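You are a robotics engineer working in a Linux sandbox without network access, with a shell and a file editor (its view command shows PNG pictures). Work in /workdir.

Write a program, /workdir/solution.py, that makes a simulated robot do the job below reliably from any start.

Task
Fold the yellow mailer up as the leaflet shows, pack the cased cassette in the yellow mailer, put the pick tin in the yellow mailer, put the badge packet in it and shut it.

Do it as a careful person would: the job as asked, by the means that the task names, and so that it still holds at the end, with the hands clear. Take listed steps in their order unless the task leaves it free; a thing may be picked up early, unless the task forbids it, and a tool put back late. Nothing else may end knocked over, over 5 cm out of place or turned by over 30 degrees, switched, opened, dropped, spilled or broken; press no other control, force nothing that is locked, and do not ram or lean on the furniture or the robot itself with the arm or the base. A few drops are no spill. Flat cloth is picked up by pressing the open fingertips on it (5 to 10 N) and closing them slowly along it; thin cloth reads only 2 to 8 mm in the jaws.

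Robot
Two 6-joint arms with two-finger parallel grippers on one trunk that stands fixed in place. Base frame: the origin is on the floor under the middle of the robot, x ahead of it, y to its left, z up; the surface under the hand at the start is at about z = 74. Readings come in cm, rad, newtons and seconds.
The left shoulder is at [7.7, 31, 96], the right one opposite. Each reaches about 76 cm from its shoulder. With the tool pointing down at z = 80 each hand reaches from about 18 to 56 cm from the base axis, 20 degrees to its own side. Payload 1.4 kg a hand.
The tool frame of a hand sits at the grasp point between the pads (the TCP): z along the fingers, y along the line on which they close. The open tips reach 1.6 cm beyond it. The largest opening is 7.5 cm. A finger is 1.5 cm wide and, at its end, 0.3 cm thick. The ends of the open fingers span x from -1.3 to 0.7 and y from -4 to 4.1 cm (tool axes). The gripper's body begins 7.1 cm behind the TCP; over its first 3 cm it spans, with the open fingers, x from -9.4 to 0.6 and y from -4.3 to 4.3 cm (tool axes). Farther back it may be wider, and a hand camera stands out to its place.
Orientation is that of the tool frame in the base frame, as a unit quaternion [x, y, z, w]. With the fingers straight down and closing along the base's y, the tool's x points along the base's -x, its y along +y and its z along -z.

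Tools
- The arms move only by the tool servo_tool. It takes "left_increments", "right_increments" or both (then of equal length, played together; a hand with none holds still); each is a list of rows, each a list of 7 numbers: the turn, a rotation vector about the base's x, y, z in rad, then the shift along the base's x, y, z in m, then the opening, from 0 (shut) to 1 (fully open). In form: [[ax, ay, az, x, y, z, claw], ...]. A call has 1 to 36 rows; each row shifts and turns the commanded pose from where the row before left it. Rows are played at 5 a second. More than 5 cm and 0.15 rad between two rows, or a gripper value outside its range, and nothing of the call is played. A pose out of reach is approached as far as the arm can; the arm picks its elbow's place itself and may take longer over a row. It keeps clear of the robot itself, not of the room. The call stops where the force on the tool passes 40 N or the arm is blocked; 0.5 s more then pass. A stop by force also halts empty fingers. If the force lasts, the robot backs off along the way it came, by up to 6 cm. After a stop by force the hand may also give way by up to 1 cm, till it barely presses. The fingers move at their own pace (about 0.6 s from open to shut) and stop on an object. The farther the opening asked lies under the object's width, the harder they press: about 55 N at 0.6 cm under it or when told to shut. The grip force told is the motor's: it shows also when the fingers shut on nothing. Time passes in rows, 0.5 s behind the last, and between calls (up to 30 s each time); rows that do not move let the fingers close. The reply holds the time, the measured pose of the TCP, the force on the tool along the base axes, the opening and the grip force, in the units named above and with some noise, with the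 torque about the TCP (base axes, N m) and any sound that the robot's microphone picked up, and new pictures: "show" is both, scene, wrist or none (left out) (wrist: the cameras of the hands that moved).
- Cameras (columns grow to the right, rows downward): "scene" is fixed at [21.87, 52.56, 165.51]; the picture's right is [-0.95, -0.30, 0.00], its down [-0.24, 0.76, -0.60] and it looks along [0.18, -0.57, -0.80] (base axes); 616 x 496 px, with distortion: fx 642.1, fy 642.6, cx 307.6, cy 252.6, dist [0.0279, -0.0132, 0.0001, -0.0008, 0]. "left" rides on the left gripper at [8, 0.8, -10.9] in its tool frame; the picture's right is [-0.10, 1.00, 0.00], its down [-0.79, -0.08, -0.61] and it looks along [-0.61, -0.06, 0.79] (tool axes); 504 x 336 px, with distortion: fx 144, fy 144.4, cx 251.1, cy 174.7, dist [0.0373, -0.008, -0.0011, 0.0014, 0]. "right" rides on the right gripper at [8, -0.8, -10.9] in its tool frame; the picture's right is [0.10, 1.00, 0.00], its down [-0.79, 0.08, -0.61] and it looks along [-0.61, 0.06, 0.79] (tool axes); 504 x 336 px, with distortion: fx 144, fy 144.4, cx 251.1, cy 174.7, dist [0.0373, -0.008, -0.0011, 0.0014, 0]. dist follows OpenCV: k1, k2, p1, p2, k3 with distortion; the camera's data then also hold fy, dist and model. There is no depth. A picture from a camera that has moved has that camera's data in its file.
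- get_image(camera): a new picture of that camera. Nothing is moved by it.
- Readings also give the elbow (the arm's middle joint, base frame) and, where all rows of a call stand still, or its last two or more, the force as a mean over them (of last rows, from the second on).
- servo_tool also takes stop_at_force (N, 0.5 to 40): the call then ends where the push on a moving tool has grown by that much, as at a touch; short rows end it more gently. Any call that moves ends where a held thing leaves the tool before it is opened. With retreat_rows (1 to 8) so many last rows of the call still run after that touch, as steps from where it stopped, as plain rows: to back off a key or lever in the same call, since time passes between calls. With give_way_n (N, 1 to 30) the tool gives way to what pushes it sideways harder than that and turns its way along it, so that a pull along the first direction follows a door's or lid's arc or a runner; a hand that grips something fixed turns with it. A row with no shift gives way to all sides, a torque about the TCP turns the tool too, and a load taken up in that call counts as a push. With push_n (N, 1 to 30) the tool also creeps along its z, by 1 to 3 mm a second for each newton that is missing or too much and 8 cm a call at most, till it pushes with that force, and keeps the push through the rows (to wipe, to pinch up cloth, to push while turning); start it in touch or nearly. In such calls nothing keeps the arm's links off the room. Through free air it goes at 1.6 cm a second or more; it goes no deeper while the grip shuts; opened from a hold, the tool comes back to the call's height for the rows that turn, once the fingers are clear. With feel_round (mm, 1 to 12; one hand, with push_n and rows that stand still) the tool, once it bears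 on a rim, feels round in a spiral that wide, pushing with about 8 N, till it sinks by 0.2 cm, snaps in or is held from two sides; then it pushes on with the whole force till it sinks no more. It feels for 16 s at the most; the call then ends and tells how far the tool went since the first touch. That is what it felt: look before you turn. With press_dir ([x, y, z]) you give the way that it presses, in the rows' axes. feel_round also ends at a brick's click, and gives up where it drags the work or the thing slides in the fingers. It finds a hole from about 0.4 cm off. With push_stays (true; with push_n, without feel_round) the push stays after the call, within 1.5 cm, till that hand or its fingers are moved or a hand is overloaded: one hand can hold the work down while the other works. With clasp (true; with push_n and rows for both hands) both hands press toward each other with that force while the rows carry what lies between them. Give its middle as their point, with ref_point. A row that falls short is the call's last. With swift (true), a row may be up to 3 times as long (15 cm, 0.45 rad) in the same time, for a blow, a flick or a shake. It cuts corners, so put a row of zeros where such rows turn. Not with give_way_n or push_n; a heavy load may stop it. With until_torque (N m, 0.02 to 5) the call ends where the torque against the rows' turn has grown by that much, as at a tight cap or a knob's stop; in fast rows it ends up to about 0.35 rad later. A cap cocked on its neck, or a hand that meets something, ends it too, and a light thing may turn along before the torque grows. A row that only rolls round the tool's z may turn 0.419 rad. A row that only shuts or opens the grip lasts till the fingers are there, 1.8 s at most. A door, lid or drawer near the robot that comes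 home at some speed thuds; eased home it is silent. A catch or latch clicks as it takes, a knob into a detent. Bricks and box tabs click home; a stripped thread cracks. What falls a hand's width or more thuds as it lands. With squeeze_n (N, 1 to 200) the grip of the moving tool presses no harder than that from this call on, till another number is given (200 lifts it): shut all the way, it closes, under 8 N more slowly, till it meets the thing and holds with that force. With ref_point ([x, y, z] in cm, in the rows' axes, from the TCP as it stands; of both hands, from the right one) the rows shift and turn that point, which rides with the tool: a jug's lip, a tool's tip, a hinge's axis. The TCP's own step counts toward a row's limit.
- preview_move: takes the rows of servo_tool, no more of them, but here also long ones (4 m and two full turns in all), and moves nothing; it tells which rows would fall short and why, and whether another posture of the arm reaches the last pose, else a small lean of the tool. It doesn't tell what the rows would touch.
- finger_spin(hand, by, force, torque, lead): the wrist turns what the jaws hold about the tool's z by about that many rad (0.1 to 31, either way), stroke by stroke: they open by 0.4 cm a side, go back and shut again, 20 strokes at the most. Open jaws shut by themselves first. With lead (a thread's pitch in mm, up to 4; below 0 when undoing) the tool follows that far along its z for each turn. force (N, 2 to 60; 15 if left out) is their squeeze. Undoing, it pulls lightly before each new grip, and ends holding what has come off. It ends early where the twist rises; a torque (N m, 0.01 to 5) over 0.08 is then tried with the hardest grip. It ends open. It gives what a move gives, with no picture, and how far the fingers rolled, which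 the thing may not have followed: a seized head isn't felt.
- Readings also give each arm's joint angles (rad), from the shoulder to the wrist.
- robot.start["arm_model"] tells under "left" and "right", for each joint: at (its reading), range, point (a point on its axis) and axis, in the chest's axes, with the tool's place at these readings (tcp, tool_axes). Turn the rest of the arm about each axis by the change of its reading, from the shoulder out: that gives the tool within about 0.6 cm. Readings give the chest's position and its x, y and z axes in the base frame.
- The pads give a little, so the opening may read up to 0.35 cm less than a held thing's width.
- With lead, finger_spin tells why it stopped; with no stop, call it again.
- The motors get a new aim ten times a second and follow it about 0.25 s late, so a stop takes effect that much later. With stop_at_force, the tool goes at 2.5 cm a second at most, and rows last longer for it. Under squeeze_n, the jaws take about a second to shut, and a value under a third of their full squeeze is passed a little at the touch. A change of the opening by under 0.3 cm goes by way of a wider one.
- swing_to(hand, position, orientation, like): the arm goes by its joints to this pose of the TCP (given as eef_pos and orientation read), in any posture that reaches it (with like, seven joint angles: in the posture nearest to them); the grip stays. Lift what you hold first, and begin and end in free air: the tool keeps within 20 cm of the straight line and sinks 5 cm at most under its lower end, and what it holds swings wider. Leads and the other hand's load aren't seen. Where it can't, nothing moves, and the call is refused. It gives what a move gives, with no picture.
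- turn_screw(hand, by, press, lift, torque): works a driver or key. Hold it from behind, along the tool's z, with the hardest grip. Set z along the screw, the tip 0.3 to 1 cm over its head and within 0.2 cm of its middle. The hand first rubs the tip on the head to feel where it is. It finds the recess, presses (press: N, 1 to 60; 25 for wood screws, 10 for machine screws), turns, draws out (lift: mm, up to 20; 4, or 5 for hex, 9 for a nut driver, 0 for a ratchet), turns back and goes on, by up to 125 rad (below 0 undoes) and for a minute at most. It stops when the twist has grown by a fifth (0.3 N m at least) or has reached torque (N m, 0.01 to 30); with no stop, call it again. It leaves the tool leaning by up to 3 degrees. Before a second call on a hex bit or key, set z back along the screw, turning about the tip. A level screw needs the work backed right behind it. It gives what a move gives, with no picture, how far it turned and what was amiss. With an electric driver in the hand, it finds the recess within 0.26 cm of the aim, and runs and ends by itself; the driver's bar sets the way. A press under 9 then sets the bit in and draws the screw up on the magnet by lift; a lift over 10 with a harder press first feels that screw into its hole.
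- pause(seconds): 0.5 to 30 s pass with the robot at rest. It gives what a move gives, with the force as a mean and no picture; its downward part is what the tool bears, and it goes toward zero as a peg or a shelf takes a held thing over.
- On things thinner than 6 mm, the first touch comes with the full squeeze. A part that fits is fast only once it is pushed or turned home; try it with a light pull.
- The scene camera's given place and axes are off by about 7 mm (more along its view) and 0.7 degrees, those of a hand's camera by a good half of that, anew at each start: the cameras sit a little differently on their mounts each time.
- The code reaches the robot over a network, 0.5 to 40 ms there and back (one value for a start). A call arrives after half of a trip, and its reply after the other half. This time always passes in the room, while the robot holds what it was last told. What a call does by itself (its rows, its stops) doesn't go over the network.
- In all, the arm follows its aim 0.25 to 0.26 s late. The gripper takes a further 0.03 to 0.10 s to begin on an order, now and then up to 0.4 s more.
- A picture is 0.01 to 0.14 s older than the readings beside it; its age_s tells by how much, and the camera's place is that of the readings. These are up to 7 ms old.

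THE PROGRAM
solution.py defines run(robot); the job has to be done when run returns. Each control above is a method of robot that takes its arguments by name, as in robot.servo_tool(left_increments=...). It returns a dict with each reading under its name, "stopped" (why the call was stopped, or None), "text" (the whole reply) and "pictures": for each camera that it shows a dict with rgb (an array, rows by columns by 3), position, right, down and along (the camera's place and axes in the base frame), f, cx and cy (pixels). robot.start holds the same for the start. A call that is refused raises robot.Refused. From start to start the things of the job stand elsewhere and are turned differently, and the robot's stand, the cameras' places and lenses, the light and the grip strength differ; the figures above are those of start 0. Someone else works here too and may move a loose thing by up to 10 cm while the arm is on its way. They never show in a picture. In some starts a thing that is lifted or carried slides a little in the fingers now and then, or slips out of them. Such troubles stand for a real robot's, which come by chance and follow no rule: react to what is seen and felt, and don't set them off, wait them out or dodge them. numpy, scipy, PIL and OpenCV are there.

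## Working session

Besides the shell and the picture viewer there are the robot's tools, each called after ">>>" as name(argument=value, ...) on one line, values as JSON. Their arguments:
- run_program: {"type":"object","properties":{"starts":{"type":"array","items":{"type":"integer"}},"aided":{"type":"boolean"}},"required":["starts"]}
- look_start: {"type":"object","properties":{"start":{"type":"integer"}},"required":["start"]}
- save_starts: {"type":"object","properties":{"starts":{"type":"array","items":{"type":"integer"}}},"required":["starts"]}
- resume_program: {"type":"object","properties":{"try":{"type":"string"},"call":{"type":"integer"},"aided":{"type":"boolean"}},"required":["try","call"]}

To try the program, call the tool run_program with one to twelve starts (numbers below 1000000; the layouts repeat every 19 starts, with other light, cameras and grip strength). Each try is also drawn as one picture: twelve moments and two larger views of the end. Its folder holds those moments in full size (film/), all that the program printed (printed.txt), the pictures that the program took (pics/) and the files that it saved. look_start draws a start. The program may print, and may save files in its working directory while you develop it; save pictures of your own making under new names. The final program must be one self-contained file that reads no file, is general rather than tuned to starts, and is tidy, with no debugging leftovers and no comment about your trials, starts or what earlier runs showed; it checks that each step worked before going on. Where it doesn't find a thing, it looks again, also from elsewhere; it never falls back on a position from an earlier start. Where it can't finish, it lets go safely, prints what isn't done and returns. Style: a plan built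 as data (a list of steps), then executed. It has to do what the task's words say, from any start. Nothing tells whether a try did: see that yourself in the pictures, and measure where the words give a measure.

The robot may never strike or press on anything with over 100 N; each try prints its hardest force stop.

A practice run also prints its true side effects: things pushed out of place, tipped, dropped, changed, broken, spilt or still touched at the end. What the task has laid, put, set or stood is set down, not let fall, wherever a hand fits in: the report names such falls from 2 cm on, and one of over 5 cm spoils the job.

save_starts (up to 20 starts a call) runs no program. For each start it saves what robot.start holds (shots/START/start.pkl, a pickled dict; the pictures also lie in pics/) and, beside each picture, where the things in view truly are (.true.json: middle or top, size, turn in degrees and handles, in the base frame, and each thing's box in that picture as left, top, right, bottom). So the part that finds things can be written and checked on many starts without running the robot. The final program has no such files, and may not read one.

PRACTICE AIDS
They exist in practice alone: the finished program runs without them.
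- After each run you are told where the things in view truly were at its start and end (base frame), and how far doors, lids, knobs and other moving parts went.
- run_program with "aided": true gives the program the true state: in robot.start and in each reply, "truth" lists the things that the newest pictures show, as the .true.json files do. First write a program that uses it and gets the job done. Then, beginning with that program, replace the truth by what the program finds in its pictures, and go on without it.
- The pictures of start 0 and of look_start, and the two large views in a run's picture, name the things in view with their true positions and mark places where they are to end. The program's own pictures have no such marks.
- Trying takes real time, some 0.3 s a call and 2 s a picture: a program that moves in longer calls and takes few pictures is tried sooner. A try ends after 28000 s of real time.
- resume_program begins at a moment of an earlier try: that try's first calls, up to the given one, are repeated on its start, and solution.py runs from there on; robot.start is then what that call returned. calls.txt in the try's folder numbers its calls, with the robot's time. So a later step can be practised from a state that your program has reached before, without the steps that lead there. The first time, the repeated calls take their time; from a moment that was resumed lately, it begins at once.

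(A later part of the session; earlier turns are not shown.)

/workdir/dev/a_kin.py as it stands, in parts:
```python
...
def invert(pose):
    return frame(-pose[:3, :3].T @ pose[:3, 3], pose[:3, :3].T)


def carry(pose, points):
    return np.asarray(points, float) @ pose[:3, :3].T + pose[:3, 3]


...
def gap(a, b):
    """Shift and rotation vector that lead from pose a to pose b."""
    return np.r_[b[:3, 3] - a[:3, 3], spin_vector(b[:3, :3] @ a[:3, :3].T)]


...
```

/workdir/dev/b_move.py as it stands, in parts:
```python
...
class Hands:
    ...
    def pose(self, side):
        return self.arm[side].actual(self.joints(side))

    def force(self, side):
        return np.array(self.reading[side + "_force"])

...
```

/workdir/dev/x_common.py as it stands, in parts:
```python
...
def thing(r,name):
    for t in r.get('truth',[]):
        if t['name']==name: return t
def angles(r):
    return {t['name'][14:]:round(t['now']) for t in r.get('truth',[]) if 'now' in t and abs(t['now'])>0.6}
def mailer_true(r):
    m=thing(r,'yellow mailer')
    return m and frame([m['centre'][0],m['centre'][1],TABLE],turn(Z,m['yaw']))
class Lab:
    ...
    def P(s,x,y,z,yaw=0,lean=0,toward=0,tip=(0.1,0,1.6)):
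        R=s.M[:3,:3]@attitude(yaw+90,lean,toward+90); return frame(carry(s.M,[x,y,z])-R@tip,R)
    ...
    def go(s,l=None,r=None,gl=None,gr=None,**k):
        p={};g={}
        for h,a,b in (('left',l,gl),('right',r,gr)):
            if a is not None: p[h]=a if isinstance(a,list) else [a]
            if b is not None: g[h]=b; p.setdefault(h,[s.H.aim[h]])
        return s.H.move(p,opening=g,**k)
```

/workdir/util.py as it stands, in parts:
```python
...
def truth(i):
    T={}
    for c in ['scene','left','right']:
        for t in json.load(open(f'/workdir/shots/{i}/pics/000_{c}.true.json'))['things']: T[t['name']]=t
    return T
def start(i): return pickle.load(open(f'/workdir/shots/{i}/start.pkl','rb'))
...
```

```bash
cd /workdir; ls; ls dev runs; cat mk.sh; cat dev/a_kin.py
```

```text
cal.pkl
cal0.py
cal1.py
cal2.pkl
cal2.py
cal3.py
cal4.py
dev
fit0.py
mk.sh
mont.py
pics
runs
shots
solution.py
start0
t1.py
t2.py
t3.py
t4.py
tmpl.py
util.py
v
dev:
a_kin.py
b_move.py
x0.py
x1.py
x2.py
x3.py
x_cal.py
x_common.py

runs:
002_start0
003_start11
004_start12
004_start2
004_start5
004_start6
005_start5
006_start5
007_start5
008_start12
009_start12
010_start12
011_start12
#!/bin/bash
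cd /workdir; cat dev/a_kin.py dev/b_move.py dev/x_common.py dev/x_cal.py "$@" > solution.py
import cv2
import numpy as np
from scipy.spatial.transform import Rotation

# Lengths are in cm. Angles are in degrees, except for joint angles and rotation vectors.
TABLE = 74.0
SIDES = {"right": 1, "left": -1}
X, Y, Z = np.eye(3)


# ---------------------------------------------------------------- geometry

def unit(v):
    v = np.asarray(v, float)
    return v / np.linalg.norm(v)


def spin(vector):
    return cv2.Rodrigues(np.asarray(vector, float))[0]


def spin_vector(matrix):
    return Rotation.from_matrix(matrix).as_rotvec()


def turn(axis, degrees):
    return spin(np.asarray(axis, float) * np.radians(degrees))


def frame(position=(0, 0, 0), rotation=None):
    pose = np.eye(4)
    pose[:3, 3] = position
    if rotation is not None:
        pose[:3, :3] = rotation
    return pose


def about(point, axis, degrees):
    rotation = turn(axis, degrees)
    return frame(point - rotation @ point, rotation)


def nudge(six):
    return frame(six[:3], spin(six[3:]))


def invert(pose):
    return frame(-pose[:3, :3].T @ pose[:3, 3], pose[:3, :3].T)


def carry(pose, points):
    return np.asarray(points, float) @ pose[:3, :3].T + pose[:3, 3]


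def blend(a, b, share):
    twist = spin_vector(b[:3, :3] @ a[:3, :3].T)
    return frame(a[:3, 3] + share * (b[:3, 3] - a[:3, 3]), spin(share * twist) @ a[:3, :3])


def gap(a, b):
    """Shift and rotation vector that lead from pose a to pose b."""
    return np.r_[b[:3, 3] - a[:3, 3], spin_vector(b[:3, :3] @ a[:3, :3].T)]


def lever(arm):
    """Maps a small shift and turn at one point to the shift and turn at another, this far from it."""
    matrix = np.eye(6)
    matrix[:3, 3:] = [[0, arm[2], -arm[1]], [-arm[2], 0, arm[0]], [arm[1], -arm[0], 0]]
    return matrix


def wrap(degrees, period=360):
    return (degrees + period / 2) % period - period / 2


def heading(degrees):
    return np.array([np.cos(np.radians(degrees)), np.sin(np.radians(degrees)), 0.0])


def attitude(yaw, lean=0.0, toward=0.0):
    """Tool axes: fingers down, the hand's back toward yaw, then the fingers leant toward a heading."""
    return turn(heading(toward - 90), lean) @ turn(Z, yaw) @ np.diag([-1.0, 1.0, -1.0])


# ---------------------------------------------------------------- arm model

class Kinematics:
    """An arm's chain, with small unknown errors at every link and at the camera's mount."""

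    JOINTS = [0, 1, 3, 4, 5, 6]
    WRIST = np.array([-4.4, 0.0, -16.7])
    SPREAD = np.r_[[0.6] * 3, np.radians([0.65] * 3),                       # the arm's foot
                   [0.14] * 18,                                             # link lengths
                   np.radians([0.45, 0.45, 0.45, 2.0, 2.0, 2.0]),           # joint zeros
                   [0.3] * 3, np.radians([0.35] * 3)]                       # camera mount

    def __init__(self, model, chest):
        self.zero = np.array(model["at"])[self.JOINTS]
        self.limits = np.array(model["range"])[self.JOINTS]
        self.points = np.array(model["point"])[self.JOINTS] + chest
        self.axes = np.array([unit(model["axis"][j]) for j in self.JOINTS])
        tool = Rotation.from_matrix(np.array(model["tool_axes"]).T).as_matrix()
        self.tool = frame(model["tcp"] + chest, tool)
        self.error = np.zeros(len(self.SPREAD))
        self.sense = np.sign(self.axes[0, 2])

    def links(self, q):
        """Nominal joint points, joint axes, link rotations and the tool's pose."""
        pose, points, axes, rotations = np.eye(4), [], [], []
        for point, axis, angle in zip(self.points, self.axes, np.degrees(q - self.zero)):
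            pose = pose @ about(point, axis, angle)
            points.append(carry(pose, point))
            axes.append(pose[:3, :3] @ axis)
            rotations.append(pose[:3, :3])
        return np.array(points), np.array(axes), rotations, pose @ self.tool

    def nominal(self, q):
        return self.links(q)[3]

    def sensitivity(self, q):
        """The nominal tool pose, and how each error parameter shifts and turns it."""
        points, axes, rotations, tool = self.links(q)
        tcp = tool[:3, 3]
        slope = np.zeros((6, len(self.SPREAD)))
        slope[:, :6] = lever(tcp - points[0])
        slope[:3, 6:24] = np.hstack(rotations)
        slope[:, 24:30] = np.r_[np.cross(axes, tcp - points).T, axes.T]
        return tool, slope

    def actual(self, q):
        tool, slope = self.sensitivity(q)
        offset = slope @ self.error
        return frame(tool[:3, 3] + offset[:3], spin(offset[3:]) @ tool[:3, :3])

    def solve(self, pose):
        """Joint angles for a nominal pose, and the room left to the nearest joint limit (rad)."""
        wrist = carry(pose, self.WRIST) - self.points[0]
        azimuth = np.arctan2(wrist[1], wrist[0])
        local = spin(-azimuth * Z) @ pose[:3, :3]
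        pitch = np.arctan2(-local[2, 2], local[0, 2])
        sway = np.arcsin(np.clip(local[1, 2], -1, 1))
        bent = spin(pitch * Y) @ spin(sway * Z) @ spin(np.pi / 2 * Y)
        twist = bent.T @ local
        roll = np.arctan2(twist[1, 0], twist[0, 0])
        out = np.hypot(*wrist[:2]) - 2.0 - 7.3 * np.cos(pitch)
        up = wrist[2] + self.points[0, 2] - self.points[1, 2] + 7.3 * np.sin(pitch)
        upper, fore, crook = 26.4, 25.22, 0.2402
        cosine = (out ** 2 + up ** 2 - upper ** 2 - fore ** 2) / (2 * upper * fore)
        bend = np.arccos(np.clip(cosine, -1, 1))
        shoulder = np.arctan2(out, up) - np.arctan2(fore * np.sin(bend), upper + fore * np.cos(bend))
        elbow = bend + crook
        q = np.array([self.sense * azimuth, shoulder, elbow, pitch - shoulder - elbow + np.pi / 2,
                      np.pi / 2 - self.sense * sway, self.sense * roll])
        room = min((q - self.limits[:, 0]).min(), (self.limits[:, 1] - q).min(), 2 * (0.96 - cosine))
        return q, room

    def command_for(self, pose):
        """The pose to command so that the tool truly gets to this one."""
        command = pose
        for _ in range(2):
            offset = self.sensitivity(self.solve(command)[0])[1] @ self.error
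            command = frame(pose[:3, 3] - offset[:3], spin(-offset[3:]) @ pose[:3, :3])
        return command
```

```bash
cd /workdir; cat dev/b_move.py; cat dev/x_common.py; cat dev/x3.py; cat util.py; cat mont.py; head -c 600 dev/x_cal.py
```

```text
# ---------------------------------------------------------------- moving

class Trouble(Exception):
    """A step did not work out."""


class Hands:
    """Both arms: their commanded poses, their readings, and moves given as true poses."""

    def __init__(self, robot):
        self.robot = robot
        self.reading = robot.start
        chest = np.array(robot.start["chest position"])
        self.arm = {side: Kinematics(robot.start["arm_model"][side], chest) for side in SIDES}
        self.command = {side: self.read_pose(side) for side in SIDES}
        self.aim = dict(self.command)
        self.opening = {side: 1.0 for side in SIDES}

    def read_pose(self, side):
        rotation = Rotation.from_quat(self.reading[side + "_orientation"]).as_matrix()
        return frame(self.reading[side + "_eef_pos"], rotation)

    def joints(self, side):
        return np.array(self.reading[side + "_joint angles"])[Kinematics.JOINTS]

    def pose(self, side):
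        return self.arm[side].actual(self.joints(side))

    def force(self, side):
        return np.array(self.reading[side + "_force"])

    def width(self, side):
        return self.reading[side + "_gripper_width"]

    def play(self, commands, openings, **options):
        """Sends command poses, one a row; returns why the arms stopped early, or None."""
        count = len(next(iter(commands.values())))
        for first in range(0, count, 36):
            rows = {}
            for side, poses in commands.items():
                rows[side + "_increments"] = []
                for pose, opening in zip(poses[first:first + 36], openings[side][first:first + 36]):
                    step = gap(self.command[side], pose)
                    rows[side + "_increments"].append([*map(float, np.r_[step[3:], step[:3] / 100, opening])])
                    self.command[side], self.opening[side] = pose, opening
            self.reading = self.robot.servo_tool(**rows, **{k: v for k, v in options.items() if v is not None})
            if self.reading["stopped"]:
                for side in commands:
                    self.command[side], self.aim[side] = self.read_pose(side), self.pose(side)
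                return self.reading["stopped"]
        return None

    def move(self, paths, step=4.0, opening=None, rest=0, **options):
        """Moves hands together along straight legs through their lists of true poses."""
        legs = max(len(path) for path in paths.values())
        commands = {side: [] for side in paths}
        for leg in range(legs):
            goals = {side: path[min(leg, len(path) - 1)] for side, path in paths.items()}
            spans = [gap(self.aim[side], goals[side]) for side in paths]
            count = max(max(np.linalg.norm(s[:3]) / step, np.linalg.norm(s[3:]) / 0.13) for s in spans)
            count = max(1, int(np.ceil(count - 0.05)))
            for side in paths:
                start = commands[side][-1] if commands[side] else self.command[side]
                end = self.arm[side].command_for(goals[side])
                commands[side] += [blend(start, end, (k + 1) / count) for k in range(count)]
                self.aim[side] = goals[side]
        for side, poses in commands.items():
            for pose in poses:
                if self.arm[side].solve(pose)[1] < 0:
                    raise Trouble(f"the {side} hand cannot reach {pose[:3, 3].round()} {self.arm[side].solve(pose)}")
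        commands = {side: poses + poses[-1:] * rest for side, poses in commands.items()}
        wanted = {**self.opening, **(opening or {})}
        return self.play(commands, {side: [wanted[side]] * len(commands[side]) for side in paths}, **options)

import pickle, time
np.set_printoptions(precision=2,suppress=True,linewidth=200)
_src=open('/workdir/fit0.py').read() if False else None
def thing(r,name):
    for t in r.get('truth',[]):
        if t['name']==name: return t
def angles(r):
    return {t['name'][14:]:round(t['now']) for t in r.get('truth',[]) if 'now' in t and abs(t['now'])>0.6}
def mailer_true(r):
    m=thing(r,'yellow mailer')
    return m and frame([m['centre'][0],m['centre'][1],TABLE],turn(Z,m['yaw']))
class Lab:
    def __init__(s,robot,start):
        s.H=Hands(robot); s.M=mailer_true(robot.start); s.robot=robot; s.A={}
        for h in SIDES:
            s.H.arm[h].error=np.array(CAL[start,h]); s.H.aim[h]=s.H.pose(h)
            s.H.opening[h]=min(1.0,max(0.0,round(s.H.width(h)/7.5,1)))
    def P(s,x,y,z,yaw=0,lean=0,toward=0,tip=(0.1,0,1.6)):
        R=s.M[:3,:3]@attitude(yaw+90,lean,toward+90); return frame(carry(s.M,[x,y,z])-R@tip,R)
    def rep(s,tag,h='right',upd=False):
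        H=s.H;T=H.pose(h); r=H.reading; m=thing(r,'yellow mailer')
        print(tag,int(r['time_s']),r['stopped'] or '',carry(invert(s.M),carry(T,[0.1,0,1.6])),H.force(h),angles(r),m and (m['centre'],m['yaw'],m['tilt']),*[l for l in r['text'].split('\n') if 'sound' in l or 'hear' in l])
        if upd and m: s.M=mailer_true(r)
    def go(s,l=None,r=None,gl=None,gr=None,**k):
        p={};g={}
        for h,a,b in (('left',l,gl),('right',r,gr)):
            if a is not None: p[h]=a if isinstance(a,list) else [a]
            if b is not None: g[h]=b; p.setdefault(h,[s.H.aim[h]])
        return s.H.move(p,opening=g,**k)
def run(robot):
    L=Lab(robot,12); P=L.P; go=L.go; rep=L.rep; H=L.H
    go(P(-16,-9.5,8,0,30,-90),P(4,0,8,90,30,90),0,1)
    go(r=P(4,0,0.2,90,30,90))
    go(r=[H.aim['right']],rest=3,push_n=12,push_stays=True,press_dir=[0,0,-1])
    L.M=mailer_true(H.reading)
    def say(h='left',tip=(0.1,0,1.6)):
        p=carry(invert(L.M),carry(H.pose(h),tip)); f=L.M[:3,:3].T@H.force(h)
        return f"({p[0]:.1f},{p[1]:.1f},{p[2]:.1f} F{f[0]:.0f},{f[1]:.0f},{f[2]:.0f} {list(angles(H.reading).values())})"
    Q=lambda x,z:P(x,-9.3,z+0.3,0,55,-90)
    A=lambda a,r:Q(-9-r*np.cos(np.radians(a)),r*np.sin(np.radians(a)))
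    go(l=[Q(-16.5,3),Q(-15.5,-0.2)],step=2,rest=1)
    go(l=A(-2,4.3),step=0.4);print(say())
    for a in (15,30,45,60):
        go(l=A(a,4.3),step=0.4);print(a,say())
    for top in (60,90,110,130,150):
        go(l=[A(a,4.3) for a in range(60,top+1,10)],step=0.8,show='both' if top==130 else None);o=say()
        go(l=[A(a,4.3) for a in range(top,59,-20)]+[Q(-15,4),Q(-16,2)],step=1.5);o+=say()
        H.reading=robot.pause(seconds=5);print(top,o,say())
        go(l=A(15,4.3),step=1.5)
    H.reading=robot.pause(seconds=30);print(say())
import cv2, numpy as np, pickle, json
def proj(cam,P):
    P=np.asarray(P,float)-cam['position']
    x=P@np.asarray(cam['right']); y=P@np.asarray(cam['down']); z=P@np.asarray(cam['along'])
    x=x/z;y=y/z
    k1,k2,p1,p2,k3=cam['dist']
    r2=x*x+y*y
    f=1+k1*r2+k2*r2**2+k3*r2**3
    xd=x*f+2*p1*x*y+p2*(r2+2*x*x); yd=y*f+p1*(r2+2*y*y)+2*p2*x*y
    return np.stack([cam['f']*xd+cam['cx'],cam['fy']*yd+cam['cy']],-1)
def truth(i):
    T={}
    for c in ['scene','left','right']:
        for t in json.load(open(f'/workdir/shots/{i}/pics/000_{c}.true.json'))['things']: T[t['name']]=t
    return T
def start(i): return pickle.load(open(f'/workdir/shots/{i}/start.pkl','rb'))
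def ortho(cam,o,ex,ey,xr,yr,s):
    xs=np.arange(xr[0],xr[1],1/s); ys=np.arange(yr[1],yr[0],-1/s)
    X,Y=np.meshgrid(xs,ys)
    P=np.asarray(o)+X[...,None]*np.asarray(ex)+Y[...,None]*np.asarray(ey)
    uv=proj(cam,P).astype(np.float32)
    return cv2.remap(cam['rgb'],uv[...,0],uv[...,1],cv2.INTER_CUBIC)
import sys,cv2,numpy as np
# usage: mont.py out cols scale files...
out,cols,sc=sys.argv[1],int(sys.argv[2]),float(sys.argv[3]); ims=[]
for f in sys.argv[4:]:
    crop=None
    if ':' in f: f,c=f.split(':'); crop=list(map(int,c.split(',')))
    i=cv2.imread(f)
    if crop: i=i[crop[1]:crop[3],crop[0]:crop[2]]
    i=cv2.resize(i,None,fx=sc,fy=sc,interpolation=cv2.INTER_CUBIC if sc>1 else cv2.INTER_AREA)
    cv2.putText(i,f.split('/')[-1][:-4],(3,14),0,.5,(255,0,0),1); ims.append(i)
h=max(i.shape[0] for i in ims);w=max(i.shape[1] for i in ims)
ims=[np.pad(i,((0,h-i.shape[0]),(0,w-i.shape[1]),(0,0))) for i in ims]
while len(ims)%cols: ims.append(np.zeros_like(ims[0]))
cv2.imwrite(out,np.vstack([np.hstack(ims[k:k+cols]) for k in range(0,len(ims),cols)]))
CAL={(5, 'right'): [0.91456, 0.33806, -0.11304, -0.00337, -0.00863, -0.00884, -0.17985, -0.08594, -0.00615, 0.00469, 0.00963, -0.04287, -0.1712, -0.08146, -0.08277, -0.04861, -0.01797, 0.00622, -0.12708, 0.13315, 0.03824, -0.02809, 0.04719, 0.03761, -0.00424, 0.00701, 0.0057, 0.01349, -0.01274, 0.00288, 0.12915, 0.218, -0.1709, -0.00348, -0.00231, -0.00112], (5, 'left'): [0.26932, -0.18416, -0.27489, 0.00889, -0.00966, -0.00437, -0.17482, 0.0833, -0.01497, -0.01051, -0.01302, -0.03506, -0.20941, 0.10357, -0.01029, -0.04979, 0.01001, 0.1067, -0.06265, -0.01205, 0.08304, 0.07065, -0.05197, 0.083
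```

View /workdir/start0/pics/000_scene.png

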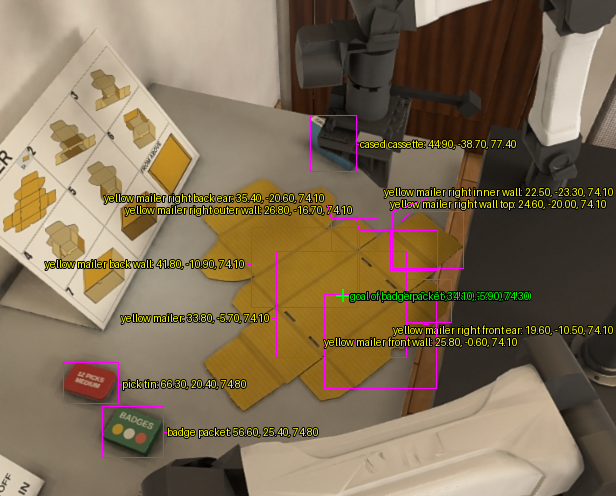

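```bash
cd /workdir; cat fit0.py; cat dev/x1.py; cat cal4.py; python3 - <<'E'
from util import *
for i in range(19):
    T=truth(i); 
    o=[]
    for n in ['yellow mailer','cased cassette','pick tin','badge packet']:
        t=T.get(n); o.append('None' if not t else '%5.1f %5.1f %4.0f'%(t['centre'][0],t['centre'][1],t['yaw']))
    s=start(i)
    print(i,' | '.join(o),np.round(s['pictures']['scene']['position']))
print([k for k in truth(12)])
E
```

```text
from util import *
from scipy.spatial.transform import Rotation as Rot
from scipy.ndimage import map_coordinates
np.set_printoptions(precision=2,suppress=True,linewidth=200)
half=[(0,-12.1),(0.55,-12.25),(0.95,-12.6),(1.1,-13.15),(9,-13.15),(11.9,-12.8),(14.35,-11.4),(14.35,-6.1),(16.63,-6.0),(16.63,-5.65),(24.25,-5.35),(24.25,-4.1),(24.55,-4.1),(24.55,-2.1),(24.25,-2.1),(24.25,2.1),(24.55,2.1),(24.55,4.1),(24.25,4.1),(24.25,5.35),(16.63,5.65),(16.63,6.0),(14.35,6.1),(14.35,11.4),(11.9,12.8),(9,13.0),(8.3,13.3),(9.5,13.7),(10.7,14.3),(12,15.3),(13.3,16.7),(14.6,18.3),(14.6,21.75),(8.3,24.1),(8.3,24.75),(7.85,24.75),(7.8,29.5),(7.5,30.5),(6.8,31.2),(5.8,31.55),(0,31.55)]
P=np.array(half+[(-x,y) for x,y in half[::-1]][1:-1])
pts=[];tan=[]
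for a,b in zip(P,np.roll(P,-1,0)):
    L=np.linalg.norm(b-a)
    if L<1: continue
    n=int(L/0.5)
    for t in (np.arange(n)+.5)/n: pts.append(a+(b-a)*t); tan.append((b-a)/L)
pts=np.c_[pts,np.zeros(len(pts))];tan=np.c_[tan,np.zeros(len(pts))]
def yel(a):
    a=a.astype(np.float32); return (a[...,1]-a[...,2])/(a.sum(-1)+30)
def moved(cam,p):
    R=Rot.from_rotvec(p[3:]).as_matrix(); c=dict(cam)
    c['position']=np.array(cam['position'])+p[:3]
    for k in ('right','down','along'): c[k]=R@cam[k]
    return c
def fit(cam,m):
    y=np.radians(m['yaw']); R=Rot.from_rotvec([0,0,y]).as_matrix(); o=np.array(m['centre']);o[2]=74.25
    W=pts@R.T+o; Tn=tan@R.T; N=np.cross(Tn,[0,0,1])
    Y=cv2.GaussianBlur(yel(cam['rgb']),(0,0),0.7); G=cam['rgb'].astype(np.float32).max(-1)
    p=np.zeros(6)
    for rng in (20,15,10,6,4,3,3,3):
        c=moved(cam,p); uv=proj(c,W); t=proj(c,W+0.05*Tn)-uv; n=np.c_[t[:,1],-t[:,0]]; n/=np.linalg.norm(n,axis=1)[:,None]
        n*=np.sign(((proj(c,W+0.05*N)-uv)*n).sum(1))[:,None]
        s=np.arange(-rng-2,rng+2.01,.5)
        Q=uv[:,None]+s[None,:,None]*n[:,None]
        v=map_coordinates(Y,[Q[...,1],Q[...,0]],order=1,cval=np.nan); g=map_coordinates(G,[Q[...,1],Q[...,0]],order=1)
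        d=v[:,:-4]-v[:,4:]; d=np.nan_to_num(d); k=np.clip(d.argmax(1),1,d.shape[1]-2); i=np.arange(len(k))
        a,b,cc=d[i,k-1],d[i,k],d[i,k+1]; off=s[k+2]+0.5*np.clip(0.5*(a-cc)/(a-2*b+cc-1e-9),-1,1)
        ok=(b>0.06)&(g[i,np.minimum(k+7,len(s)-1)]>90)&(((W-c['position'])@c['along'])>3)
        if ok.sum()<40: return None
        tgt=uv+off[:,None]*n
        for it in range(4):
            f=lambda p:((proj(moved(cam,p),W[ok])-tgt[ok])*n[ok]).sum(1)
            r=f(p); J=np.stack([(f(p+1e-4*e)-r)/1e-4 for e in np.eye(6)],1); w=1/(1+(r/(rng/5))**2)
            Pr=np.diag([1,1,1,400,400,400.])*0.3
            p=p-np.linalg.solve(J.T@(J*w[:,None])+Pr,J.T@(w*r)+Pr@p)
    return p,ok.sum(),np.median(np.abs(r))
if __name__=='__main__':
  for i in range(19):
    T=truth(i); d=start(i)
    for c in ('scene','left','right'):
        cam=d['pictures'][c]; r=fit(cam,T['yellow mailer'])
        if r is None or r[1]<150: continue
        p=r[0]; ex=''
        if c!='scene':
            tcp=np.array(d[c+'_eef_pos']); ex=Rot.from_rotvec(p[3:]).apply(tcp-cam['position'])+cam['position']+p[:3]-tcp
        print(i,c,p[:3],np.degrees(p[3:]),r[1],round(r[2],2),ex)
def run(robot):
    H=Hands(robot); M=mailer_true(robot.start); LOG=[]
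    c=M[:3,3]
    rng=np.random.default_rng(2)
    def park(h): 
        H.move({h:[frame(H.aim[h][:3,3]+[0,0,8],H.aim[h][:3,:3]),frame([28,-SIDES[h]*35,97],attitude(0))]})
    H.move({'left':[frame([28,35,97],attitude(0))]})
    for h,s in SIDES.items():
        k=0
        while k<20:
            p=c+[rng.uniform(-8,10),-s*rng.uniform(-5,18),rng.uniform(9,16)]
            T=frame(p,attitude(s*35+rng.uniform(-95,95),rng.uniform(0,50),s*50+rng.uniform(-70,70)))
            K=H.arm[h]
            if min(K.solve(blend(H.aim[h],T,u))[1] for u in np.linspace(0,1,10)[1:])<0.08: continue
            if carry(T,[8,0,-10.9])[0]<18 or carry(T,[-9,0,-8])[2]<82: continue
            k+=1; q0=K.solve(blend(H.aim[h],T,0.93))[0]
            st=H.move({h:[T]},rest=1,show='wrist')
            LOG.append((h,H.command[h],q0,H.reading))
            if st: print(h,st)
        park(h)
    pickle.dump((robot.start,LOG),open('log.pkl','wb'))
import pickle
exec(open('dev/a_kin.py').read())
D=pickle.load(open('cal2.pkl','rb')); out={}
for key,(kd,L) in D.items():
    K=Kinematics.__new__(Kinematics);K.__dict__=kd; A=[];b=[]
    for q,qc,q0,C,Ct in L:
        if Ct is None: continue
        T,J=K.sensitivity(q); J[:,-6:]=lever(T[:3,3]-C[:3,3])@np.kron(np.eye(2),T[:3,:3])
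        E=Ct@invert(C); A.append(J); b.append(np.r_[carry(E,T[:3,3])-T[:3,3],spin_vector(E[:3,:3])])
    a=np.vstack(A);P=np.diag(K.SPREAD**2);n=np.r_[[.09]*3,np.radians([.15]*3)]
    x=P@a.T@np.linalg.solve(a@P@a.T+np.diag(np.tile(n**2,len(b))),np.ravel(b)); out[key]=x.round(5).tolist()
    print(key,(np.ravel(b)-a@x).reshape(-1,6).std(0).round(3))
open('dev/x_cal.py','w').write('CAL='+repr(out)+'\n')
0  33.8  -5.7 -123 |  44.9 -38.7  -26 |  66.3  20.4 -179 |  56.6  25.4  176 [ 22.  53. 166.]
1  42.7   8.6 -105 |  43.9 -31.1    5 |  57.3  37.4   33 |  36.1  37.6   -1 [ 16.  79. 139.]
2  39.2 -10.0  -94 |  56.4 -41.2    9 |  47.0  20.6  130 |  68.9   9.6  -46 [ 18. -74. 137.]
3  27.0 -15.1  -89 |  37.2 -47.9  -34 |  40.1   9.1  110 |  36.6  20.7 -138 [ 14.  60. 134.]
4  30.5  -8.9 -103 |  52.4 -37.8   16 |  49.7   8.4    4 |  28.0  20.5   -3 [  5. -77. 139.]
5  36.1  -8.6  -93 |  34.6 -37.5  -16 |  32.4  27.2  105 |  51.2  19.6  -42 [ -1. -70. 137.]
6  32.6  -3.9 -103 |  50.3 -36.3  -44 |  27.3  22.3 -118 |  37.1  27.4   -1 [ 24.  62. 145.]
7  44.4 -14.5 -124 |  45.0 -46.0  -12 |  44.7  19.3 -133 |  33.5   5.5  -17 [ 37. -87. 133.]
8  45.3   2.0  -57 |  58.2 -30.9  -14 |  58.3  32.5   25 |  43.7  35.6 -179 [  6.  62. 144.]
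9  39.5 -17.7 -100 |  36.0 -46.9    4 |  51.8   9.9  173 |  41.9  17.4  154 [ -39. -128.  178.]
10  27.3   4.9  -65 |  43.7 -29.6   -3 |  49.7  34.9  -50 |  34.1  32.8 -130 [-17. 136. 174.]
11  36.1  -6.6 -104 |  48.9 -35.2  -15 |  42.4  25.5 -108 |  32.8  20.9   57 [ 25.  60. 144.]
12  34.1  -0.6 -107 |  41.4 -32.4  -41 |  59.6  20.8    5 |  48.0  32.3   97 [  6. -84. 172.]
13  28.2   2.4 -107 |  47.6 -38.7   -3 |  50.4  20.3  -64 |  21.9  33.7   34 [ 20.  57. 164.]
14  44.2  -7.7 -109 |  47.1 -42.4  -21 |  69.8  14.3   36 |  51.2  26.2   70 [ 29.  62. 167.]
15  36.4 -10.7 -103 |  51.3 -36.2    2 |  56.3  12.2  -24 |  38.5  21.8  -45 [ 26. -60. 151.]
16  46.2 -18.3 -103 |  41.1 -48.4    2 |  46.8  17.3  143 |  38.8   5.0   20 [  11. -109.  164.]
17  27.9  -7.2 -107 |  32.8 -40.0   11 |  20.7  12.5   18 |  33.2  25.3  -42 [ 12.  60. 146.]
18  24.7 -12.9  -79 |  50.4 -41.9   -1 |  38.3  17.5   12 |  51.2   7.6  -22 [  11. -107.  158.]
['yellow mailer', 'cased cassette', 'yellow mailer inside', 'pick tin', 'badge packet', 'yellow mailer right outer wall', 'yellow mailer right wall top', 'yellow mailer right inner wall', 'yellow mailer right back ear', 'yellow mailer right front ear', 'yellow mailer back wall', 'yellow mailer front wall', 'red plug', 'yellow plug', 'blue plug', 'yellow mailer right lid wing']
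```

```bash
cd /workdir; cat >> dev/x_common.py <<'E'
    def say(s,h='left',tip=(0.1,0,1.6)):
        H=s.H; p=carry(invert(s.M),carry(H.pose(h),tip)); f=s.M[:3,:3].T@H.force(h); r=H.reading
        m=mailer_true(r); d=gap(np.eye(4),invert(s.M)@m) if m is not None else np.zeros(6); t=thing(r,'yellow mailer')
        ab=lambda n:''.join(w[0] for w in n.split())
        snd=[l for l in r['text'].split('\n') if 'sound' in l or 'hear' in l or 'click' in l]
        return f"({p[0]:.1f},{p[1]:.1f},{p[2]:.1f} F{f[0]:.0f},{f[1]:.0f},{f[2]:.0f} "+' '.join(f"{ab(k)}{v}" for k,v in angles(r).items())+(f" M{d[0]:.1f},{d[1]:.1f},{np.degrees(d[5]):.0f},t{t['tilt']}" if t and (abs(d).max()>0.15 or t['tilt']>1) else '')+(' STOP' if r['stopped'] else '')+''.join(snd)+")"
def which(robot):
    c=thing(robot.start,'yellow mailer')['centre']
    return {34:12,36:5,39:2,33:6}[round(c[0])]
E
cat > dev/x4.py <<'E'
def run(robot):
    n=which(robot); L=Lab(robot,n); P=L.P; go=L.go; H=L.H; say=L.say
    go(P(-16,-9.5,8,0,10,-90),P(4,0,8,90,30,90),0,1)
    go(r=P(4,0,0.2,90,30,90))
    go(r=[H.aim['right']],rest=3,push_n=12,push_stays=True,press_dir=[0,0,-1])
    V={12:[('shut',0,0,0),('shut',0,0,15),('shut',0,0,30)],5:[('open',0,0,6),('open',0,0,20),('open',0,0,35)],2:[('edge',-90,0,0),('edge',-90,0,-10),('edge',90,0,0)],6:[('shut',0,0,-10),('shut',0,0,42),('open',0,0,48)]}[n]
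    for (kind,yaw,_,lean),(ex,ey,ln) in zip(V,[(14.35,-9,5.35),(24.25,0,6.93),(14.35,9,5.35)]):
      try:
        L.M=mailer_true(H.reading)
        op=1 if kind=='open' else 0
        tip=(0,-3.75*op,1.6)
        R=P(0,0,0,yaw,lean,-90)[:3,:3]; sgn=np.sign((L.M[:3,:3].T@R)[0,1])
        tip=(0.05,-sgn*3.75,1.6) if op else (0.05,sgn*0.3,1.6)
        if kind=='edge': tip=(0.7 if yaw==90 else -0.6,0,1.6)
        Q=lambda x,z:P(x,ey,z,yaw,lean,-90,tip)
        go(l=[Q(-ex-1.5,5)],gl=op);go(l=Q(-ex-1.2,-0.1+0.5*np.sin(np.radians(max(lean,0)))*(1-op*.5)),step=2,rest=1); print(kind,yaw,lean,say(tip=tip))
        z0=-0.1+0.5*np.sin(np.radians(max(lean,0)))*(1-op*.5)
        go(l=Q(-ex+1.3,z0),step=0.4); o=say(tip=tip)
        for a in (5,10,16,24,35):
            go(l=Q(-ex+1.3+ln*(1-np.cos(np.radians(a))),z0+ln*np.sin(np.radians(a))),step=0.3); o+=say(tip=tip)
        print(o)
        go(l=[Q(-ex-1.5,3),Q(-ex-1.5,6)])
      except Trouble as e: print(str(e)[:60])
E
./mk.sh dev/x4.py
```

```text
(no output)
```

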